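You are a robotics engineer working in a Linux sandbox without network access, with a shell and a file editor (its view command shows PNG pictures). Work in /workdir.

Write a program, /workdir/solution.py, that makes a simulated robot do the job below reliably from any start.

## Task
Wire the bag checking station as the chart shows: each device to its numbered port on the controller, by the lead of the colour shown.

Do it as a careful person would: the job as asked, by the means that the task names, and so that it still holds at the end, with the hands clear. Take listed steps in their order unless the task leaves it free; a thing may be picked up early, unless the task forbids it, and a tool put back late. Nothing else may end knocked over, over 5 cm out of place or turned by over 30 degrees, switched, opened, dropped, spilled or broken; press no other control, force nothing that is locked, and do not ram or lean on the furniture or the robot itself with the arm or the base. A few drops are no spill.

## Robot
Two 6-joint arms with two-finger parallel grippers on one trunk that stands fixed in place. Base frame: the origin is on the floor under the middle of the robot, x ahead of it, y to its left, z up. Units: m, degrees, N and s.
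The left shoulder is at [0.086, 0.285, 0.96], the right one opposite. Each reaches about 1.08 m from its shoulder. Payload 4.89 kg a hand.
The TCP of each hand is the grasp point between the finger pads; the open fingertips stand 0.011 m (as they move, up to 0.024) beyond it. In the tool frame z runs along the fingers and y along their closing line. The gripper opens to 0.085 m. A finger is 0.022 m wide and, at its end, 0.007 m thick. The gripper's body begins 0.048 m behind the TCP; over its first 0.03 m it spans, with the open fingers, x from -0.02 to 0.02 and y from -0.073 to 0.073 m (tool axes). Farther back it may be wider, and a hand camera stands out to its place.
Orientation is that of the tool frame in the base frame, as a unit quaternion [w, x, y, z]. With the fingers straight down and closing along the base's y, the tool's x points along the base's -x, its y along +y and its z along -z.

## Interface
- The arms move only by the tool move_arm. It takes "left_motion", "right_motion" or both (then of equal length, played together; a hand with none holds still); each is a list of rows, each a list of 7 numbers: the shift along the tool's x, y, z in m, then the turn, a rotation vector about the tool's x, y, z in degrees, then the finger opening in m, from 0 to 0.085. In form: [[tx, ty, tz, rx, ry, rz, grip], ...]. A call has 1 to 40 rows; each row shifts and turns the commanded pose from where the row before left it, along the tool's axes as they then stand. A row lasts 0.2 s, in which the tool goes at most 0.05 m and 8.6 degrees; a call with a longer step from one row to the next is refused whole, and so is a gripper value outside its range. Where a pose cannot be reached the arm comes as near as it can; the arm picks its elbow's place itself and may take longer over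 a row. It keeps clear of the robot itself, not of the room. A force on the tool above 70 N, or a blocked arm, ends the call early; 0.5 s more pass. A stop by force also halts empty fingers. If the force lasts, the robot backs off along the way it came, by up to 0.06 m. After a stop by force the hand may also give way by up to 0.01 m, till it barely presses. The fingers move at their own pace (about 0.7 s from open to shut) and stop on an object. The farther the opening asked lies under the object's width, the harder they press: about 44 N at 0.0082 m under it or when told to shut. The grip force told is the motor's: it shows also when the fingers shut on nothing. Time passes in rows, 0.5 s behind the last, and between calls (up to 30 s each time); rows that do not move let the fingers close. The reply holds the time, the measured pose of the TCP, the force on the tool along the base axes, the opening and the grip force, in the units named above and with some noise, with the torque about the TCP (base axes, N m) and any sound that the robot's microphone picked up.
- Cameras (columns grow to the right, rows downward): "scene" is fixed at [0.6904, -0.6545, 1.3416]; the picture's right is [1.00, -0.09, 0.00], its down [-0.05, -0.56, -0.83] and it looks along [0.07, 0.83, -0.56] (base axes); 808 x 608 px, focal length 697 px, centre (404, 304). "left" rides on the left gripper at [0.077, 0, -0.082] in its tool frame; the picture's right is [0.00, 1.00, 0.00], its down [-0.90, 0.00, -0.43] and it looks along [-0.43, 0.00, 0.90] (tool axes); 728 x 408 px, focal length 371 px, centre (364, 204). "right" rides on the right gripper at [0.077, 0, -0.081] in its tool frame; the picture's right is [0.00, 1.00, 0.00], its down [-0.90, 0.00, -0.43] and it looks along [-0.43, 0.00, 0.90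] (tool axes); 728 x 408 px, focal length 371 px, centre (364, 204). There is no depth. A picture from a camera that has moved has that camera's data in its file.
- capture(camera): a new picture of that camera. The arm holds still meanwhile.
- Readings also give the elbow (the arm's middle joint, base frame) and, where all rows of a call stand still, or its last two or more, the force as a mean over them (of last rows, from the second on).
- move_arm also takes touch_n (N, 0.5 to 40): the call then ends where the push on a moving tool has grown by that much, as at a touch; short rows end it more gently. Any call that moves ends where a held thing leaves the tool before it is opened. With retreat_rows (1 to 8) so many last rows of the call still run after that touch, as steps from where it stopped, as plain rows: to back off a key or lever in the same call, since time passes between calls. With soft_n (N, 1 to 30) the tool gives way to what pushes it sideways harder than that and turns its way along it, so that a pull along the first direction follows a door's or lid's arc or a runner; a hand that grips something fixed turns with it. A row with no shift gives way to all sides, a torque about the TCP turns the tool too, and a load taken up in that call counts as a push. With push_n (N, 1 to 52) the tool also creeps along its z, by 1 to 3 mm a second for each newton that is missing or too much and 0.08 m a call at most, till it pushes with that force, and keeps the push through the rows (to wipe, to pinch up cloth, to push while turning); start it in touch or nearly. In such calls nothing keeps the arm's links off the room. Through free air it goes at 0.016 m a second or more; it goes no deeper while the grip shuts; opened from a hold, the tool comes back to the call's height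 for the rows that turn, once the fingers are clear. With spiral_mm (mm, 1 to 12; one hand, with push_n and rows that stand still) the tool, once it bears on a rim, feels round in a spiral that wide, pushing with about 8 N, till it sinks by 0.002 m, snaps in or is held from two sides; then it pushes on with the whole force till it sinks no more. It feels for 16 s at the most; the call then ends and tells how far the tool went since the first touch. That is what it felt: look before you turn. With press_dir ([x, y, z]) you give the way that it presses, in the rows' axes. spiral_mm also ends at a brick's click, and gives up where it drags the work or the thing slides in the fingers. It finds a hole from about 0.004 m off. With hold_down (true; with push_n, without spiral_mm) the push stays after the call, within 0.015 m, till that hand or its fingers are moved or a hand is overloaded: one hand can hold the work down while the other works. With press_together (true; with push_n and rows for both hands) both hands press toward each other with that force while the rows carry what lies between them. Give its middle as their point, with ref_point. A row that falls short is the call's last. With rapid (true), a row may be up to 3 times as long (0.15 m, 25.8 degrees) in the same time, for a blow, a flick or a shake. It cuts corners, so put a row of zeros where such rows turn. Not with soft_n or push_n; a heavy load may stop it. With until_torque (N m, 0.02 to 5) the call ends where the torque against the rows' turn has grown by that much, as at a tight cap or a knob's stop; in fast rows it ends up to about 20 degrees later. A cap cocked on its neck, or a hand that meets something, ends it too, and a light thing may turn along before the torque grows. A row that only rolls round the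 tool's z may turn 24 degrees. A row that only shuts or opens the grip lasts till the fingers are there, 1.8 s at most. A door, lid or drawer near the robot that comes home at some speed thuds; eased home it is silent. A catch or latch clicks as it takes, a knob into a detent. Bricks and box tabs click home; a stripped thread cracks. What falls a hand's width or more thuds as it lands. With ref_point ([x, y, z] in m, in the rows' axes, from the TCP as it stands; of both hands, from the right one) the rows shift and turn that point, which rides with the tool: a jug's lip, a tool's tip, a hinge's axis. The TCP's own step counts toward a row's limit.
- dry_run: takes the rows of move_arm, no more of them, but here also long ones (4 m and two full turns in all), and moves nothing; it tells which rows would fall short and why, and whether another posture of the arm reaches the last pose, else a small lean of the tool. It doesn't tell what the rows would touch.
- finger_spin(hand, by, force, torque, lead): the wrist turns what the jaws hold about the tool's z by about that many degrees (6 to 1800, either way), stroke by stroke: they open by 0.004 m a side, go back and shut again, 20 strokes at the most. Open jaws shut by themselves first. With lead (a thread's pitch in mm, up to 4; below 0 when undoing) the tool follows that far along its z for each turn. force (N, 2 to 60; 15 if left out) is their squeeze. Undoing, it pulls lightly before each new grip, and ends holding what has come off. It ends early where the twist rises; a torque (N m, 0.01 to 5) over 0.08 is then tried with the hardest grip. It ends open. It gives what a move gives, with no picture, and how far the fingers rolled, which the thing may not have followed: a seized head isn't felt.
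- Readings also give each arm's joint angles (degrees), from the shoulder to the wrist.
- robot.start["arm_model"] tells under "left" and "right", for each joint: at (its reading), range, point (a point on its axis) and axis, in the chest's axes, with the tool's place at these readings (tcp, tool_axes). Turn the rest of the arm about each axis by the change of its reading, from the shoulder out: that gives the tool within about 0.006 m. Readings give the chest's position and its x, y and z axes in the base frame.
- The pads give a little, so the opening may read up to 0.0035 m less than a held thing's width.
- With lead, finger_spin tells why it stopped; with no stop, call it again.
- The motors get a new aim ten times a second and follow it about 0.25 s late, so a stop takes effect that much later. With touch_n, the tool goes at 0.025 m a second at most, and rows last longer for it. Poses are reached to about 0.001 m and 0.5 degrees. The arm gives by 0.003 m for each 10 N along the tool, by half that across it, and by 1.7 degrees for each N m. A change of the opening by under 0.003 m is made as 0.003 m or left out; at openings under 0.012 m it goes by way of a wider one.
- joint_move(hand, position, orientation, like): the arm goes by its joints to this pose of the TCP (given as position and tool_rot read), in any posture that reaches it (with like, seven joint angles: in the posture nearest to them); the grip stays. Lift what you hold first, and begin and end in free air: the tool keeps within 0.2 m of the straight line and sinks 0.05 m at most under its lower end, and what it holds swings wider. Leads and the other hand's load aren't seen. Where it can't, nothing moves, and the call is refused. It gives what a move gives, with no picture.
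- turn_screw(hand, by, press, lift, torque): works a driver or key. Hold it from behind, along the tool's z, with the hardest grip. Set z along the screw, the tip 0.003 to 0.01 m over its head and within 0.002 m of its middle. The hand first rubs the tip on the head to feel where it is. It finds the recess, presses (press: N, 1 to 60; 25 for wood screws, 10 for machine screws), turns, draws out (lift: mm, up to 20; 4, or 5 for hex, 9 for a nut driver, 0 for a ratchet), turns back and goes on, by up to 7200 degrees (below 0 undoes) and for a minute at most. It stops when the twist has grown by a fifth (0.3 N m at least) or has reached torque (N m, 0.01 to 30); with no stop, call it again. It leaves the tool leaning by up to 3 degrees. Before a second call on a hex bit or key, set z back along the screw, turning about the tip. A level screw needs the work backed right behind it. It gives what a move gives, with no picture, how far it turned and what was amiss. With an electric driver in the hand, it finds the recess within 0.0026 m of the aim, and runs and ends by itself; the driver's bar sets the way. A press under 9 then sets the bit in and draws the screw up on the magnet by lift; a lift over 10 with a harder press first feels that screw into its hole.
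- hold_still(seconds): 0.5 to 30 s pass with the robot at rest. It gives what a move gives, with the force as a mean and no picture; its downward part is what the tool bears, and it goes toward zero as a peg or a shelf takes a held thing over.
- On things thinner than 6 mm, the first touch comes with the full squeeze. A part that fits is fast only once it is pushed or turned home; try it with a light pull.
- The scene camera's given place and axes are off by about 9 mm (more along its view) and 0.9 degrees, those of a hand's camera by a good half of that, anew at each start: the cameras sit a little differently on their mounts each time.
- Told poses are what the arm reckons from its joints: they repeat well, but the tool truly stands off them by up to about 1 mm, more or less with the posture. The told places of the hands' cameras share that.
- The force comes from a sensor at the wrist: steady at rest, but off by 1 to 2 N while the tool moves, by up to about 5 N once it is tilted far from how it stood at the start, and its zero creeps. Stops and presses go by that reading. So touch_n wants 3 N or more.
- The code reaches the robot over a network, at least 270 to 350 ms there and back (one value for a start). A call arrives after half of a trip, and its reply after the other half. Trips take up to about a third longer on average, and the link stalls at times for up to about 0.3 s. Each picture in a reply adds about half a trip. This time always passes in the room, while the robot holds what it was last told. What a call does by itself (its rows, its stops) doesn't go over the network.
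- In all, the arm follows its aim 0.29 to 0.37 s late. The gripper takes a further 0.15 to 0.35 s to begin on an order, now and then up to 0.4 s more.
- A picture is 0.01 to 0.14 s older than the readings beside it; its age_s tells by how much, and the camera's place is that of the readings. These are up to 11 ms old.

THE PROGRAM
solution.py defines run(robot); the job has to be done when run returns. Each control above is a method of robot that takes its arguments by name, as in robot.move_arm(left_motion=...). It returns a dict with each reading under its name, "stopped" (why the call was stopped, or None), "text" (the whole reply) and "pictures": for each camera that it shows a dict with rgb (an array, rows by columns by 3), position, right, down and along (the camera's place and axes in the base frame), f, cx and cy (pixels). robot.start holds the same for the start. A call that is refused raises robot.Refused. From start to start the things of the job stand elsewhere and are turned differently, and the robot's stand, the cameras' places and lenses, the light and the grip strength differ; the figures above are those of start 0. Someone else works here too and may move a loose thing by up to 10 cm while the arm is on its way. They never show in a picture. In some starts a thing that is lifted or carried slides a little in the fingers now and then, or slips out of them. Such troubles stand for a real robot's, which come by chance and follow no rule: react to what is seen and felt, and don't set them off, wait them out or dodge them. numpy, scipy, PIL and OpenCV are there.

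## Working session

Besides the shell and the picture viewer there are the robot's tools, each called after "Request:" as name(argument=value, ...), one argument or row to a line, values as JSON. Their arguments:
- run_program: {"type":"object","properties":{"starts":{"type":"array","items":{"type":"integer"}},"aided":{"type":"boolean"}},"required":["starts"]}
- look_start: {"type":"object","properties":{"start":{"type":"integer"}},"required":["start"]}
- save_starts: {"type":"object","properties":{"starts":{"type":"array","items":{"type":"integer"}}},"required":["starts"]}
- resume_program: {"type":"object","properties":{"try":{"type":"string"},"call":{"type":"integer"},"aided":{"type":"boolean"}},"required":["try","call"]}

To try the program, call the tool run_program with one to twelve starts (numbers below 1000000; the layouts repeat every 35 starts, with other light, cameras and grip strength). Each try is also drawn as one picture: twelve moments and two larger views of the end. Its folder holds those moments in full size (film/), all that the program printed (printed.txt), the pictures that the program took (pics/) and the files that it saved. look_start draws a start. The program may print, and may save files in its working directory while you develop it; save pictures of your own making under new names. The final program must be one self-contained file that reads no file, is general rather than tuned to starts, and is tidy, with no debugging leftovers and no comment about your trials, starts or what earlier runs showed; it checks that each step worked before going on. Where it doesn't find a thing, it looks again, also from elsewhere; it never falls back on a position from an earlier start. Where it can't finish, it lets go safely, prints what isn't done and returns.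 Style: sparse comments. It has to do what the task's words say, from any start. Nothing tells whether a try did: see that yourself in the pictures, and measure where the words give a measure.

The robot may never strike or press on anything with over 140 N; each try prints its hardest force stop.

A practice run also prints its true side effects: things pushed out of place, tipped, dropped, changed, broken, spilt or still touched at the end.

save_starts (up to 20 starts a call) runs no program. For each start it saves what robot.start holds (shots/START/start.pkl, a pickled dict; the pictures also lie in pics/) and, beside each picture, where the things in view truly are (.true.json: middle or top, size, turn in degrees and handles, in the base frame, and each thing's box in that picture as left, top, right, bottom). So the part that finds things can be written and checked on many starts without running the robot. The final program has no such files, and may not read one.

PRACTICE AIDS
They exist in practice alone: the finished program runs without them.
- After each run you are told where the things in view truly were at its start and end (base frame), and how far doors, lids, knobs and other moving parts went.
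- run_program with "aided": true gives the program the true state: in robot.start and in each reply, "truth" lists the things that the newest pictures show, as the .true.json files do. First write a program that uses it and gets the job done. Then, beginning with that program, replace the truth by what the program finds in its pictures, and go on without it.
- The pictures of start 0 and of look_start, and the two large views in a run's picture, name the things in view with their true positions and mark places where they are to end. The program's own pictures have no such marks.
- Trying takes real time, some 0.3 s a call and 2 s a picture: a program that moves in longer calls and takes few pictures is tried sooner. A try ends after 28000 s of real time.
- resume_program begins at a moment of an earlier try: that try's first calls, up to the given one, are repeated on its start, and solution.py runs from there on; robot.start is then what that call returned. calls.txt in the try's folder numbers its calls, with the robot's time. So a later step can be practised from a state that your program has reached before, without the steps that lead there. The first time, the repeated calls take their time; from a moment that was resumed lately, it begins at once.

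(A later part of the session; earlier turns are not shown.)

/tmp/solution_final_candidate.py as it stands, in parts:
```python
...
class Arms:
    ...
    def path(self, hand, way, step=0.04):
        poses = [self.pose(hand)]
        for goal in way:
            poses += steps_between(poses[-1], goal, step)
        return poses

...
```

Request:
run_program(
  starts=[712,713,714,715,716,717,718,719,720,721,722,723],
)

```text
start 712: the program ran to its end; ended at 602 s after 261 calls; force stops 0; side effects: none; picture: runs/080_start712/film.png
truly, at the start (base frame, m): blue lead middle [0.659, 0.264, 0.743]; blue plug middle [0.633, 0.13, 0.747], turned 179.0 degrees; blue plug middle [0.681, 0.129, 0.747], turned 179.0 degrees; yellow lead middle [0.641, -0.188, 0.743]; yellow plug middle [0.651, -0.023, 0.747], turned -12.0 degrees; yellow plug middle [0.698, -0.033, 0.747], turned -12.0 degrees; red lead middle [0.814, 0.323, 0.743]; red plug middle [0.759, 0.167, 0.747], turned 169.0 degrees; red plug middle [0.806, 0.158, 0.747], turned 169.0 degrees; green lead middle [0.834, -0.054, 0.743]; green plug middle [0.777, 0.069, 0.747], turned 18.0 degrees; green plug middle [0.822, 0.084, 0.747], turned 18.0 degrees
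truly, at the end (base frame, m): blue lead middle [0.741, 0.254, 0.76]; blue plug middle [0.871, 0.185, 0.778], turned -90.0 degrees; blue plug middle [0.872, 0.315, 0.778], turned -90.0 degrees; yellow lead middle [0.791, -0.048, 0.768]; yellow plug middle [0.871, 0.135, 0.778], turned -90.0 degrees; yellow plug middle [0.87, -0.233, 0.778], turned -95.0 degrees; red lead middle [0.742, 0.269, 0.755]; red plug middle [0.87, 0.085, 0.778], turned -91.0 degrees; red plug middle [0.871, 0.455, 0.778], turned -90.0 degrees; green lead middle [0.826, -0.12, 0.778]; green plug middle [0.872, 0.034, 0.778], turned -87.0 degrees; green plug middle [0.872, -0.097, 0.778], turned -85.0 degrees

start 713: the program ran to its end; ended at 695 s after 293 calls; force stops 0; side effects: none; picture: runs/080_start713/film.png
truly, at the start (base frame, m): blue lead middle [0.658, 0.264, 0.743]; blue plug middle [0.635, 0.129, 0.747], turned -180.0 degrees; blue plug middle [0.683, 0.13, 0.747], turned -180.0 degrees; yellow lead middle [0.673, -0.158, 0.743]; yellow plug middle [0.652, 0.006, 0.747], turned -1.0 degrees; yellow plug middle [0.7, 0.005, 0.747], turned -1.0 degrees; red lead middle [0.822, 0.386, 0.743]; red plug middle [0.811, 0.221, 0.747], turned -175.0 degrees; red plug middle [0.859, 0.225, 0.747], turned -175.0 degrees; green lead middle [0.859, -0.097, 0.743]; green plug middle [0.818, 0.019, 0.747], turned 31.0 degrees; green plug middle [0.859, 0.043, 0.747], turned 31.0 degrees
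truly, at the end (base frame, m): blue lead middle [0.741, 0.253, 0.759]; blue plug middle [0.872, 0.185, 0.778], turned -90.0 degrees; blue plug middle [0.871, 0.315, 0.778], turned -90.0 degrees; yellow lead middle [0.746, -0.05, 0.755]; yellow plug middle [0.871, 0.135, 0.778], turned -90.0 degrees; yellow plug middle [0.87, -0.235, 0.779], turned -89.0 degrees; red lead middle [0.74, 0.27, 0.754]; red plug middle [0.871, 0.085, 0.778], turned -90.0 degrees; red plug middle [0.87, 0.455, 0.778], turned -90.0 degrees; green lead middle [0.748, -0.055, 0.757]; green plug middle [0.872, 0.035, 0.778], turned -90.0 degrees; green plug middle [0.872, -0.095, 0.778], turned -89.0 degrees; cracked wheel middle [0.771, -0.64, 0.824], turned -90.0 degrees

start 714: the program ran to its end; ended at 1017 s after 404 calls; force stops 0; side effects: none; picture: runs/080_start714/film.png
truly, at the start (base frame, m): blue lead middle [0.74, 0.445, 0.743]; blue plug middle [0.661, 0.334, 0.747], turned 155.0 degrees; blue plug middle [0.704, 0.313, 0.747], turned 155.0 degrees; yellow lead middle [0.772, -0.046, 0.743]; yellow plug middle [0.68, 0.094, 0.747], turned 28.0 degrees; yellow plug middle [0.712, 0.102, 0.747], turned 25.0 degrees; red lead middle [0.83, 0.463, 0.743]; red plug middle [0.763, 0.312, 0.747], turned 164.0 degrees; red plug middle [0.81, 0.299, 0.747], turned 164.0 degrees; green lead middle [0.826, -0.031, 0.744]; green plug middle [0.818, 0.105, 0.747], turned -2.0 degrees; green plug middle [0.861, 0.102, 0.747], turned -7.0 degrees
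truly, at the end (base frame, m): blue lead middle [0.747, 0.348, 0.761]; blue plug middle [0.872, 0.285, 0.778], turned -90.0 degrees; blue plug middle [0.872, 0.415, 0.778], turned -90.0 degrees; yellow lead middle [0.762, 0.065, 0.761]; yellow plug middle [0.87, 0.235, 0.778], turned -89.0 degrees; yellow plug middle [0.87, -0.134, 0.778], turned -93.0 degrees; red lead middle [0.786, 0.392, 0.764]; red plug middle [0.871, 0.185, 0.779], turned 90.0 degrees; red plug middle [0.871, 0.555, 0.779], turned -91.0 degrees; green lead middle [0.827, 0.036, 0.76]; green plug middle [0.873, 0.005, 0.778], turned 90.0 degrees; green plug middle [0.872, 0.135, 0.778], turned 90.0 degrees; cracked wheel middle [0.771, -0.54, 0.824], turned -90.0 degrees
green lead: a move was stopped: stopped in row 8 (right hand): the force on the tool changed by as much as was asked; the commanded pose now lies on the row's line, as far along as the tool got

start 715: the program ran to its end; ended at 800 s after 357 calls; force stops 0; side effects: none; picture: runs/080_start715/film.png
truly, at the start (base frame, m): blue lead middle [0.708, 0.307, 0.745]; blue plug middle [0.664, 0.188, 0.747], turned 179.0 degrees; blue plug middle [0.711, 0.161, 0.747], turned 176.0 degrees; yellow lead middle [0.753, -0.165, 0.743]; yellow plug middle [0.677, -0.018, 0.747], turned 18.0 degrees; yellow plug middle [0.72, -0.003, 0.747], turned 19.0 degrees; red lead middle [0.726, 0.376, 0.743]; red plug middle [0.792, 0.221, 0.747], turned -150.0 degrees; red plug middle [0.807, 0.24, 0.747], turned -159.0 degrees; green lead middle [0.768, -0.014, 0.744]; green plug middle [0.811, 0.122, 0.747], turned -27.0 degrees; green plug middle [0.85, 0.087, 0.747], turned -24.0 degrees
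truly, at the end (base frame, m): blue lead middle [0.758, 0.269, 0.756]; blue plug middle [0.873, 0.185, 0.778], turned -90.0 degrees; blue plug middle [0.872, 0.314, 0.778], turned -88.0 degrees; yellow lead middle [0.739, -0.053, 0.756]; yellow plug middle [0.871, -0.235, 0.778], turned 90.0 degrees; yellow plug middle [0.87, 0.134, 0.778], turned 118.0 degrees; red lead middle [0.778, 0.28, 0.761]; red plug middle [0.87, 0.086, 0.778], turned -92.0 degrees; red plug middle [0.871, 0.455, 0.778], turned -90.0 degrees; green lead middle [0.741, -0.027, 0.758]; green plug middle [0.872, 0.035, 0.778], turned -90.0 degrees; green plug middle [0.872, -0.095, 0.778], turned -91.0 degrees

start 716: the program ran to its end; ended at 780 s after 337 calls; force stops 0; side effects: none; picture: runs/080_start716/film.png
truly, at the start (base frame, m): blue lead middle [0.65, 0.364, 0.743]; blue plug middle [0.69, 0.233, 0.747], turned -153.0 degrees; blue plug middle [0.732, 0.255, 0.747], turned -153.0 degrees; yellow lead middle [0.748, -0.199, 0.743]; yellow plug middle [0.688, -0.045, 0.747], turned 13.0 degrees; yellow plug middle [0.735, -0.034, 0.747], turned 13.0 degrees; red lead middle [0.771, 0.286, 0.743]; red plug middle [0.782, 0.122, 0.747], turned -168.0 degrees; red plug middle [0.829, 0.132, 0.747], turned -168.0 degrees; green lead middle [0.845, -0.169, 0.743]; green plug middle [0.789, -0.05, 0.747], turned 26.0 degrees; green plug middle [0.833, -0.03, 0.747], turned 26.0 degrees
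truly, at the end (base frame, m): blue lead middle [0.742, 0.255, 0.756]; blue plug middle [0.872, 0.185, 0.778], turned -90.0 degrees; blue plug middle [0.873, 0.315, 0.778], turned -90.0 degrees; yellow lead middle [0.74, -0.05, 0.756]; yellow plug middle [0.871, 0.135, 0.778], turned -90.0 degrees; yellow plug middle [0.871, -0.235, 0.778], turned -90.0 degrees; red lead middle [0.767, 0.269, 0.76]; red plug middle [0.87, 0.455, 0.778], turned -89.0 degrees; red plug middle [0.871, 0.085, 0.778], turned -90.0 degrees; green lead middle [0.766, -0.039, 0.764]; green plug middle [0.871, -0.095, 0.778], turned -90.0 degrees; green plug middle [0.871, 0.034, 0.778], turned -86.0 degrees

start 717: the program ran to its end; ended at 723 s after 314 calls; force stops 0; side effects: none; picture: runs/080_start717/film.png
truly, at the start (base frame, m): blue lead middle [0.688, 0.257, 0.743]; blue plug middle [0.709, 0.122, 0.747], turned -161.0 degrees; blue plug middle [0.754, 0.138, 0.747], turned -161.0 degrees; yellow lead middle [0.617, -0.144, 0.74]; yellow plug middle [0.69, 0.004, 0.747], turned -35.0 degrees; yellow plug middle [0.729, -0.023, 0.747], turned -35.0 degrees; red lead middle [0.859, 0.443, 0.743]; red plug middle [0.809, 0.302, 0.747], turned 146.0 degrees; red plug middle [0.849, 0.275, 0.747], turned 146.0 degrees; green lead middle [0.845, -0.047, 0.743]; green plug middle [0.809, 0.083, 0.747], turned 9.0 degrees; green plug middle [0.856, 0.091, 0.747], turned 9.0 degrees
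truly, at the end (base frame, m): blue lead middle [0.741, 0.252, 0.759]; blue plug middle [0.872, 0.185, 0.778], turned -90.0 degrees; blue plug middle [0.872, 0.315, 0.778], turned -91.0 degrees; yellow lead middle [0.74, -0.045, 0.752]; yellow plug middle [0.87, 0.135, 0.778], turned -90.0 degrees; yellow plug middle [0.87, -0.234, 0.778], turned -93.0 degrees; red lead middle [0.77, 0.272, 0.759]; red plug middle [0.87, 0.085, 0.778], turned -91.0 degrees; green lead middle [0.82, -0.118, 0.774]; green plug middle [0.872, 0.034, 0.778], turned -88.0 degrees; green plug middle [0.872, -0.096, 0.778], turned -86.0 degrees

start 718: the program ran to its end; ended at 676 s after 289 calls; force stops 0; side effects: none; picture: runs/080_start718/film.png
truly, at the start (base frame, m): blue lead middle [0.685, 0.255, 0.743]; blue plug middle [0.696, 0.119, 0.747], turned -166.0 degrees; blue plug middle [0.742, 0.131, 0.747], turned -166.0 degrees; yellow lead middle [0.732, -0.211, 0.743]; yellow plug middle [0.734, -0.046, 0.747], turned -9.0 degrees; yellow plug middle [0.782, -0.053, 0.747], turned -9.0 degrees; red lead middle [0.831, 0.438, 0.743]; red plug middle [0.801, 0.284, 0.747], turned 163.0 degrees; red plug middle [0.847, 0.27, 0.747], turned 163.0 degrees; green lead middle [0.797, -0.121, 0.744]; green plug middle [0.818, 0.018, 0.747], turned -35.0 degrees; green plug middle [0.857, -0.01, 0.747], turned -35.0 degrees
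truly, at the end (base frame, m): blue lead middle [0.743, 0.259, 0.756]; blue plug middle [0.871, 0.185, 0.778], turned -90.0 degrees; blue plug middle [0.872, 0.315, 0.778], turned -90.0 degrees; yellow lead middle [0.74, -0.048, 0.755]; yellow plug middle [0.871, 0.135, 0.778], turned -89.0 degrees; yellow plug middle [0.87, -0.235, 0.779], turned -91.0 degrees; red lead middle [0.739, 0.267, 0.759]; red plug middle [0.87, 0.085, 0.778], turned -91.0 degrees; red plug middle [0.871, 0.455, 0.778], turned -89.0 degrees; green lead middle [0.752, -0.034, 0.759]; green plug middle [0.872, -0.095, 0.778], turned -90.0 degrees; green plug middle [0.872, 0.035, 0.778], turned -90.0 degrees

start 719: the program ran to its end; ended at 751 s after 325 calls; force stops 0; side effects: none; picture: runs/080_start719/film.png
truly, at the start (base frame, m): blue lead middle [0.829, 0.317, 0.743]; blue plug middle [0.807, 0.182, 0.747], turned -179.0 degrees; blue plug middle [0.855, 0.182, 0.747], turned -179.0 degrees; yellow lead middle [0.708, -0.06, 0.743]; yellow plug middle [0.649, 0.105, 0.747], turned 17.0 degrees; yellow plug middle [0.695, 0.091, 0.747], turned 19.0 degrees; red lead middle [0.824, 0.461, 0.744]; red plug middle [0.79, 0.309, 0.747], turned 161.0 degrees; red plug middle [0.836, 0.293, 0.747], turned 161.0 degrees; green lead middle [0.775, -0.022, 0.743]; green plug middle [0.748, 0.112, 0.747], turned 2.0 degrees; green plug middle [0.8, 0.113, 0.747], turned -1.0 degrees
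truly, at the end (base frame, m): blue lead middle [0.741, 0.302, 0.76]; blue plug middle [0.871, 0.235, 0.778], turned -90.0 degrees; blue plug middle [0.872, 0.365, 0.778], turned -90.0 degrees; yellow lead middle [0.739, -0.001, 0.758]; yellow plug middle [0.87, 0.185, 0.779], turned -90.0 degrees; yellow plug middle [0.871, -0.185, 0.778], turned -91.0 degrees; red lead middle [0.762, 0.32, 0.765]; red plug middle [0.871, 0.135, 0.778], turned -90.0 degrees; green lead middle [0.742, 0.019, 0.757]; green plug middle [0.872, 0.085, 0.778], turned -89.0 degrees; green plug middle [0.872, -0.045, 0.778], turned -90.0 degrees; cracked wheel middle [0.771, -0.59, 0.824], turned -90.0 degrees

start 720: the program ran to its end; ended at 740 s after 311 calls; force stops 0; side effects: none; picture: runs/080_start720/film.png
truly, at the start (base frame, m): blue lead middle [0.761, 0.28, 0.743]; blue plug middle [0.709, 0.153, 0.747], turned 168.0 degrees; blue plug middle [0.756, 0.143, 0.747], turned 168.0 degrees; yellow lead middle [0.734, -0.109, 0.743]; yellow plug middle [0.649, 0.035, 0.747], turned 25.0 degrees; yellow plug middle [0.695, 0.048, 0.747], turned 14.0 degrees; red lead middle [0.837, 0.357, 0.744]; red plug middle [0.816, 0.198, 0.747], turned 176.0 degrees; red plug middle [0.864, 0.194, 0.747], turned 176.0 degrees; green lead middle [0.826, -0.112, 0.743]; green plug middle [0.772, 0.011, 0.747], turned 16.0 degrees; green plug middle [0.805, 0.023, 0.747], turned 13.0 degrees
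truly, at the end (base frame, m): blue lead middle [0.742, 0.259, 0.759]; blue plug middle [0.872, 0.185, 0.778], turned -90.0 degrees; blue plug middle [0.872, 0.315, 0.778], turned -90.0 degrees; yellow lead middle [0.74, -0.05, 0.754]; yellow plug middle [0.87, 0.135, 0.778], turned -89.0 degrees; yellow plug middle [0.87, -0.235, 0.777], turned -90.0 degrees; red lead middle [0.735, 0.265, 0.759]; red plug middle [0.869, 0.085, 0.778], turned -91.0 degrees; green lead middle [0.752, -0.032, 0.758]; green plug middle [0.872, -0.095, 0.778], turned -90.0 degrees; green plug middle [0.872, 0.035, 0.778], turned -90.0 degrees

start 721: the program ran to its end; ended at 738 s after 322 calls; force stops 0; side effects: none; picture: runs/080_start721/film.png
truly, at the start (base frame, m): blue lead middle [0.666, 0.301, 0.743]; blue plug middle [0.658, 0.164, 0.747], turned -174.0 degrees; blue plug middle [0.705, 0.17, 0.747], turned -174.0 degrees; yellow lead middle [0.717, -0.085, 0.743]; yellow plug middle [0.66, 0.071, 0.747], turned 12.0 degrees; yellow plug middle [0.707, 0.08, 0.747], turned 12.0 degrees; red lead middle [0.743, 0.341, 0.743]; red plug middle [0.794, 0.184, 0.747], turned -153.0 degrees; red plug middle [0.837, 0.206, 0.747], turned -153.0 degrees; green lead middle [0.839, -0.021, 0.743]; green plug middle [0.779, 0.099, 0.747], turned 22.0 degrees; green plug middle [0.823, 0.117, 0.747], turned 22.0 degrees; new wheel middle [0.905, -0.415, 0.752], turned -90.0 degrees
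truly, at the end (base frame, m): blue lead middle [0.741, 0.254, 0.761]; blue plug middle [0.872, 0.185, 0.779], turned -90.0 degrees; blue plug middle [0.872, 0.315, 0.778], turned -90.0 degrees; yellow lead middle [0.739, -0.05, 0.755]; yellow plug middle [0.87, 0.135, 0.778], turned -90.0 degrees; yellow plug middle [0.869, -0.235, 0.778], turned -90.0 degrees; red lead middle [0.739, 0.271, 0.756]; red plug middle [0.871, 0.085, 0.778], turned -90.0 degrees; red plug middle [0.87, 0.455, 0.778], turned -89.0 degrees; green lead middle [0.743, -0.011, 0.759]; green plug middle [0.871, 0.036, 0.778], turned -92.0 degrees; green plug middle [0.872, -0.095, 0.778], turned -91.0 degrees; cracked wheel middle [0.771, -0.64, 0.824], turned -90.0 degrees
yellow lead: a move was stopped: stopped in row 7 (right hand): the force on the tool changed by as much as was asked; the commanded pose now lies on the row's line, as far along as the tool got

start 722: the program ran to its end; ended at 714 s after 298 calls; force stops 0; side effects: none; picture: runs/080_start722/film.png
truly, at the start (base frame, m): blue lead middle [0.673, 0.271, 0.743]; blue plug middle [0.655, 0.136, 0.747], turned -177.0 degrees; blue plug middle [0.703, 0.138, 0.747], turned -177.0 degrees; yellow lead middle [0.654, -0.119, 0.744]; yellow plug middle [0.633, 0.044, 0.747], turned 0.0 degrees; yellow plug middle [0.678, 0.044, 0.747], turned -5.0 degrees; red lead middle [0.857, 0.33, 0.743]; red plug middle [0.819, 0.181, 0.747], turned 157.0 degrees; red plug middle [0.863, 0.162, 0.747], turned 157.0 degrees; green lead middle [0.71, -0.115, 0.743]; green plug middle [0.768, 0.007, 0.747], turned -33.0 degrees; green plug middle [0.807, -0.017, 0.747], turned -35.0 degrees
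truly, at the end (base frame, m): blue lead middle [0.744, 0.248, 0.758]; blue plug middle [0.872, 0.185, 0.778], turned -90.0 degrees; blue plug middle [0.872, 0.315, 0.778], turned -90.0 degrees; yellow lead middle [0.739, -0.049, 0.758]; yellow plug middle [0.871, 0.135, 0.778], turned -90.0 degrees; yellow plug middle [0.87, -0.235, 0.778], turned -91.0 degrees; red lead middle [0.74, 0.267, 0.754]; red plug middle [0.87, 0.085, 0.778], turned -91.0 degrees; red plug middle [0.871, 0.455, 0.778], turned -90.0 degrees; green lead middle [0.742, -0.041, 0.759]; green plug middle [0.872, 0.035, 0.778], turned -90.0 degrees; green plug middle [0.872, -0.095, 0.778], turned -90.0 degrees

start 723: the program ran to its end; ended at 765 s after 341 calls; force stops 0; side effects: none; picture: runs/080_start723/film.png
truly, at the start (base frame, m): blue lead middle [0.602, 0.375, 0.741]; blue plug middle [0.65, 0.247, 0.747], turned -150.0 degrees; blue plug middle [0.691, 0.271, 0.747], turned -150.0 degrees; yellow lead middle [0.706, -0.046, 0.743]; yellow plug middle [0.675, 0.117, 0.747], turned 3.0 degrees; yellow plug middle [0.725, 0.118, 0.747], turned 0.0 degrees; red lead middle [0.783, 0.439, 0.743]; red plug middle [0.804, 0.276, 0.747], turned -164.0 degrees; red plug middle [0.851, 0.289, 0.747], turned -164.0 degrees; green lead middle [0.787, -0.113, 0.743]; green plug middle [0.764, 0.022, 0.747], turned -2.0 degrees; green plug middle [0.814, 0.021, 0.747], turned -7.0 degrees
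truly, at the end (base frame, m): blue lead middle [0.742, 0.311, 0.758]; blue plug middle [0.872, 0.235, 0.778], turned -90.0 degrees; blue plug middle [0.872, 0.365, 0.778], turned -90.0 degrees; yellow lead middle [0.739, 0.0, 0.756]; yellow plug middle [0.871, 0.185, 0.778], turned -90.0 degrees; yellow plug middle [0.871, -0.185, 0.778], turned -91.0 degrees; red lead middle [0.739, 0.32, 0.758]; red plug middle [0.871, 0.136, 0.778], turned -92.0 degrees; red plug middle [0.871, 0.505, 0.778], turned -90.0 degrees; green lead middle [0.742, 0.024, 0.758]; green plug middle [0.872, 0.085, 0.778], turned -90.0 degrees; green plug middle [0.872, -0.045, 0.778], turned -90.0 degrees; cracked wheel middle [0.771, -0.59, 0.824], turned -90.0 degrees
```

```bash
cd /workdir; cat tools/pics.py; for s in 712 713 714 715 716 717 718 719 720 721 722 723; do echo "== $s"; cat runs/080_start$s/printed.txt; done
```

```text
import cv2,glob,numpy as np,sys,os
d=sorted(glob.glob('/workdir/runs/'+sys.argv[1]+'*'))[0]
fs=[f for f in sorted(glob.glob(d+'/pics/*.png')) if not os.path.basename(f).startswith('000')]
fs=fs[-int(sys.argv[2]):] if len(sys.argv)>2 else fs
ims=[cv2.putText(cv2.resize(cv2.imread(f),(485,272)),os.path.basename(f)[:-4],(5,265),0,.5,(255,0,255),2) for f in fs]
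while len(ims)%3: ims.append(np.zeros_like(ims[0]))
cv2.imwrite('/workdir/view/a.png',np.vstack([np.hstack(ims[k:k+3]) for k in range(0,len(ims),3)]))
== 712
== 713
== 714
green lead: a move was stopped: stopped in row 8 (right hand): the force on the tool changed by as much as was asked; the commanded pose now lies on the row's line, as far along as the tool got
== 715
== 716
== 717
== 718
== 719
== 720
== 721
yellow lead: a move was stopped: stopped in row 7 (right hand): the force on the tool changed by as much as was asked; the commanded pose now lies on the row's line, as far along as the tool got
== 722
== 723
```

View /workdir/runs/080_start715/film.png

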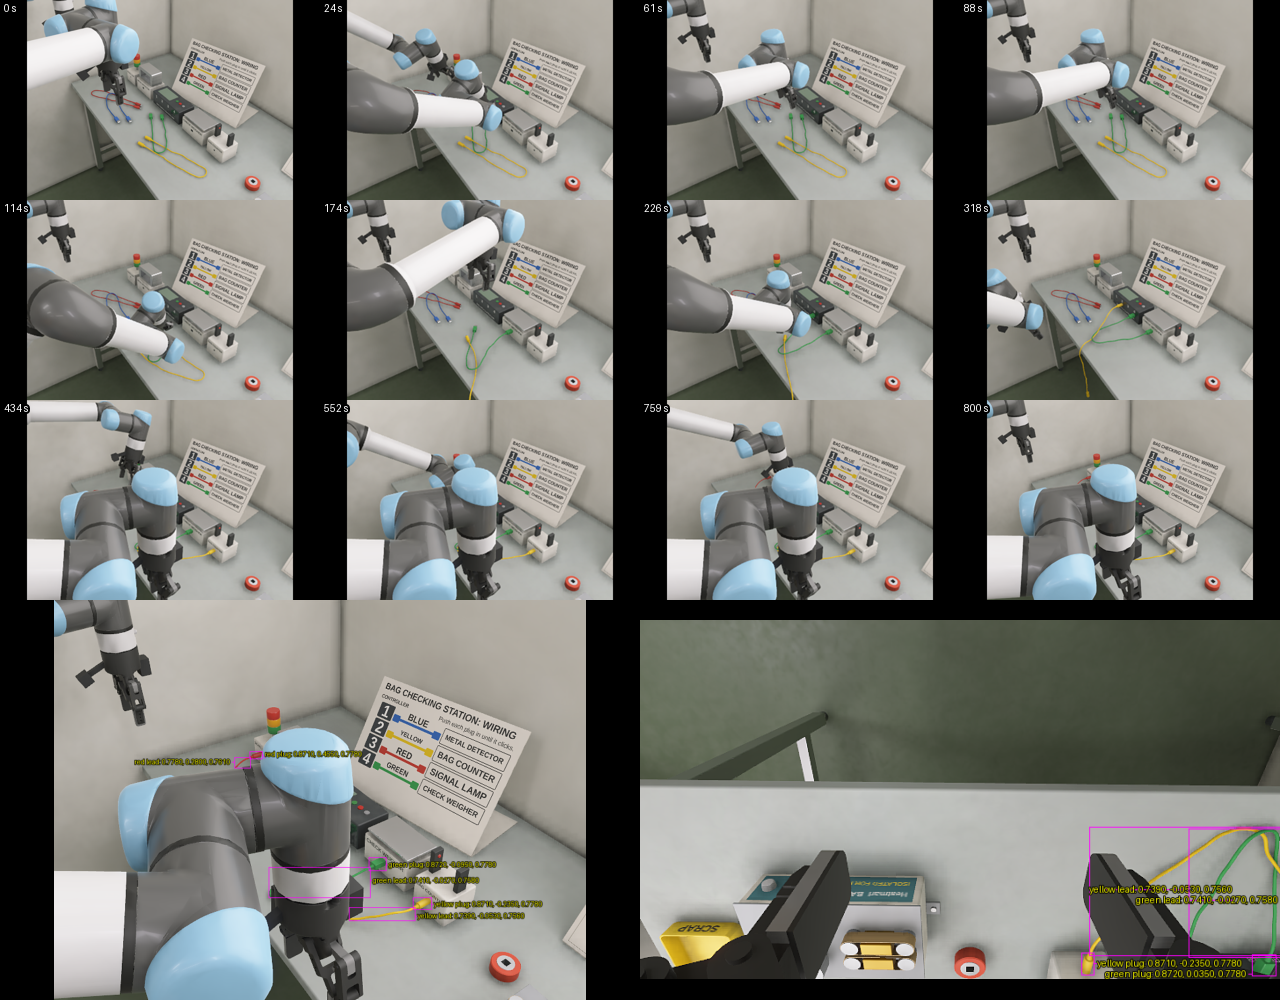

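```bash
cd /workdir; cat > /tmp/last.py <<'E'
import cv2,glob,numpy as np,sys,os
rows=[]
for run in sys.argv[2:]:
    d=sorted(glob.glob('/workdir/runs/'+run+'*'))[0]
    fs=[f for f in sorted(glob.glob(d+'/pics/*.png')) if not os.path.basename(f).startswith('000')]
    fs=fs[-int(sys.argv[1]):]
    ims=[cv2.putText(cv2.resize(cv2.imread(f),(400,224)),run[-3:]+' '+os.path.basename(f)[:-4],(5,218),0,.5,(255,0,255),2) for f in fs]
    while len(ims)%4: ims.append(np.zeros_like(ims[0]))
    rows+=[np.hstack(ims[k:k+4]) for k in range(0,len(ims),4)]
cv2.imwrite('/workdir/view/a.png',np.vstack(rows))
E
python /tmp/last.py 8 080_start715 080_start717; cp view/a.png view/b.png; python /tmp/last.py 8 080_start719 080_start720
```

```text
(no output)
```

View /workdir/view/b.png

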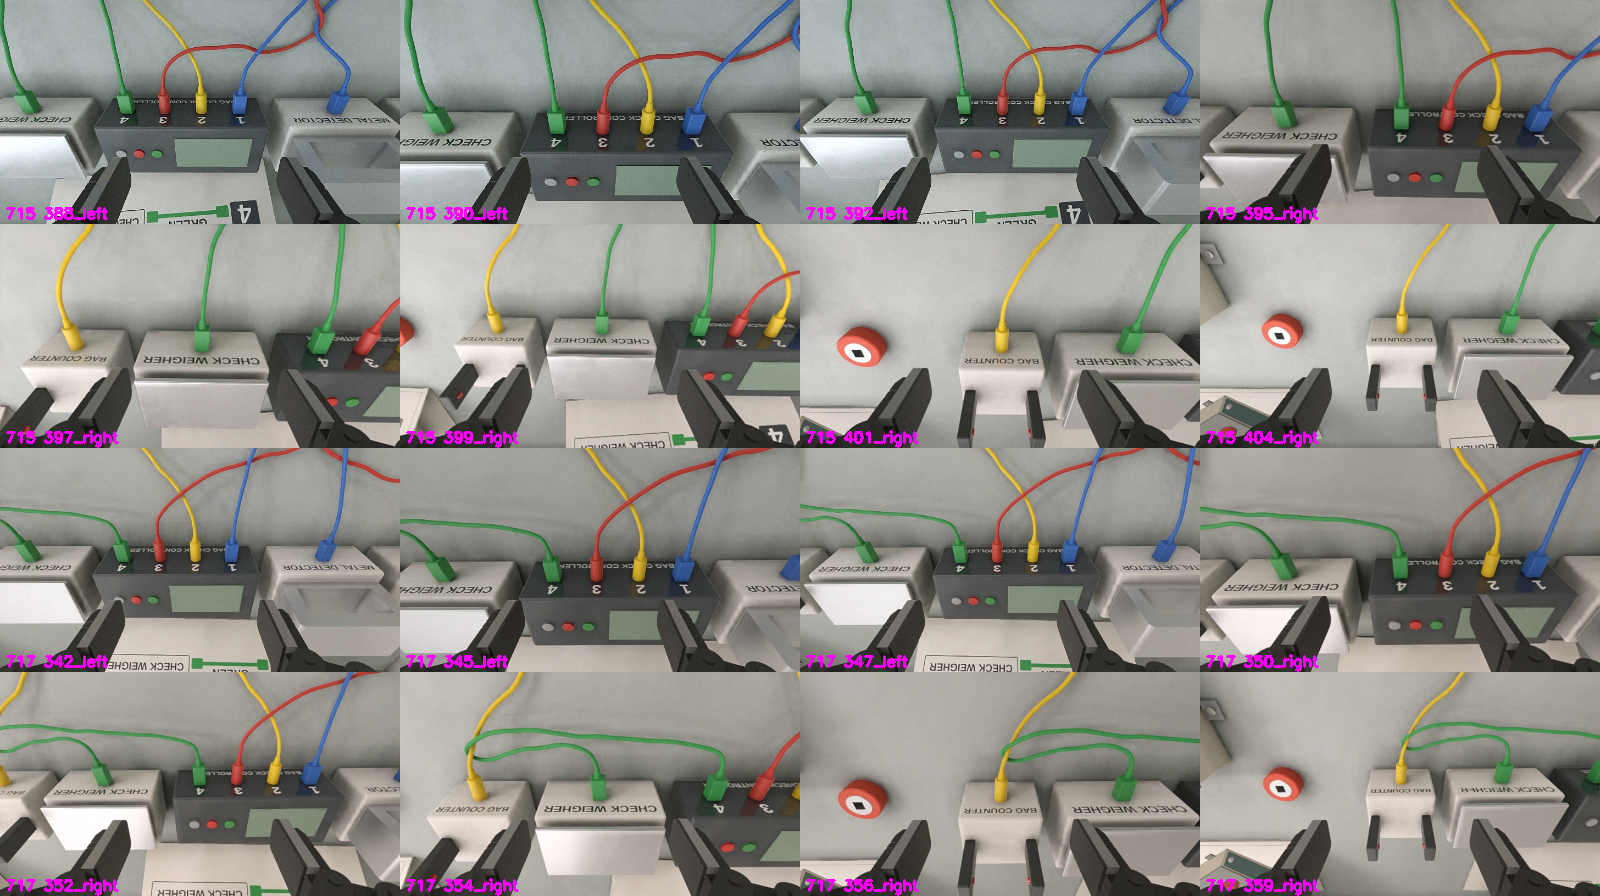

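View /workdir/view/a.png

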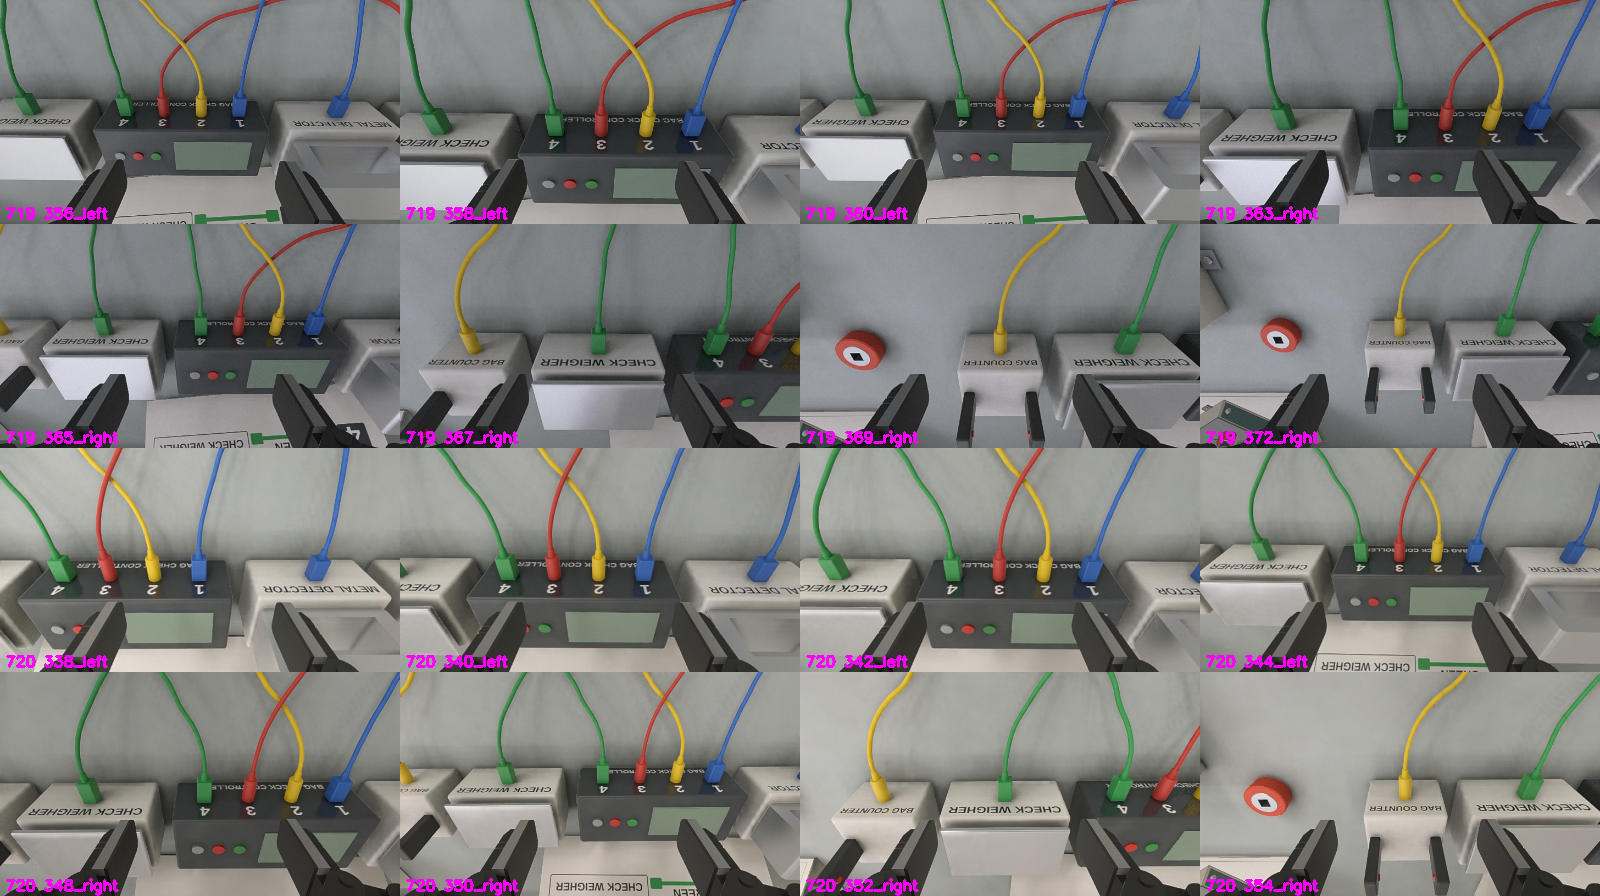

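```bash
cd /workdir; cat > /tmp/last2.py <<'E'
import cv2,glob,numpy as np,sys,os
rows=[]
a,b=int(sys.argv[1]),int(sys.argv[2])
for run in sys.argv[3:]:
    d=sorted(glob.glob('/workdir/runs/'+run+'*'))[0]
    fs=[f for f in sorted(glob.glob(d+'/pics/*.png')) if not os.path.basename(f).startswith('000')]
    fs=fs[-a:-b]
    ims=[cv2.putText(cv2.resize(cv2.imread(f),(400,224)),run[-3:]+' '+os.path.basename(f)[:-4],(5,218),0,.5,(255,0,255),2) for f in fs]
    while len(ims)%4: ims.append(np.zeros_like(ims[0]))
    rows+=[np.hstack(ims[k:k+4]) for k in range(0,len(ims),4)]
cv2.imwrite('/workdir/view/a.png',np.vstack(rows))
E
python /tmp/last2.py 12 8 080_start717 080_start719 080_start720
```

```text
(no output)
```

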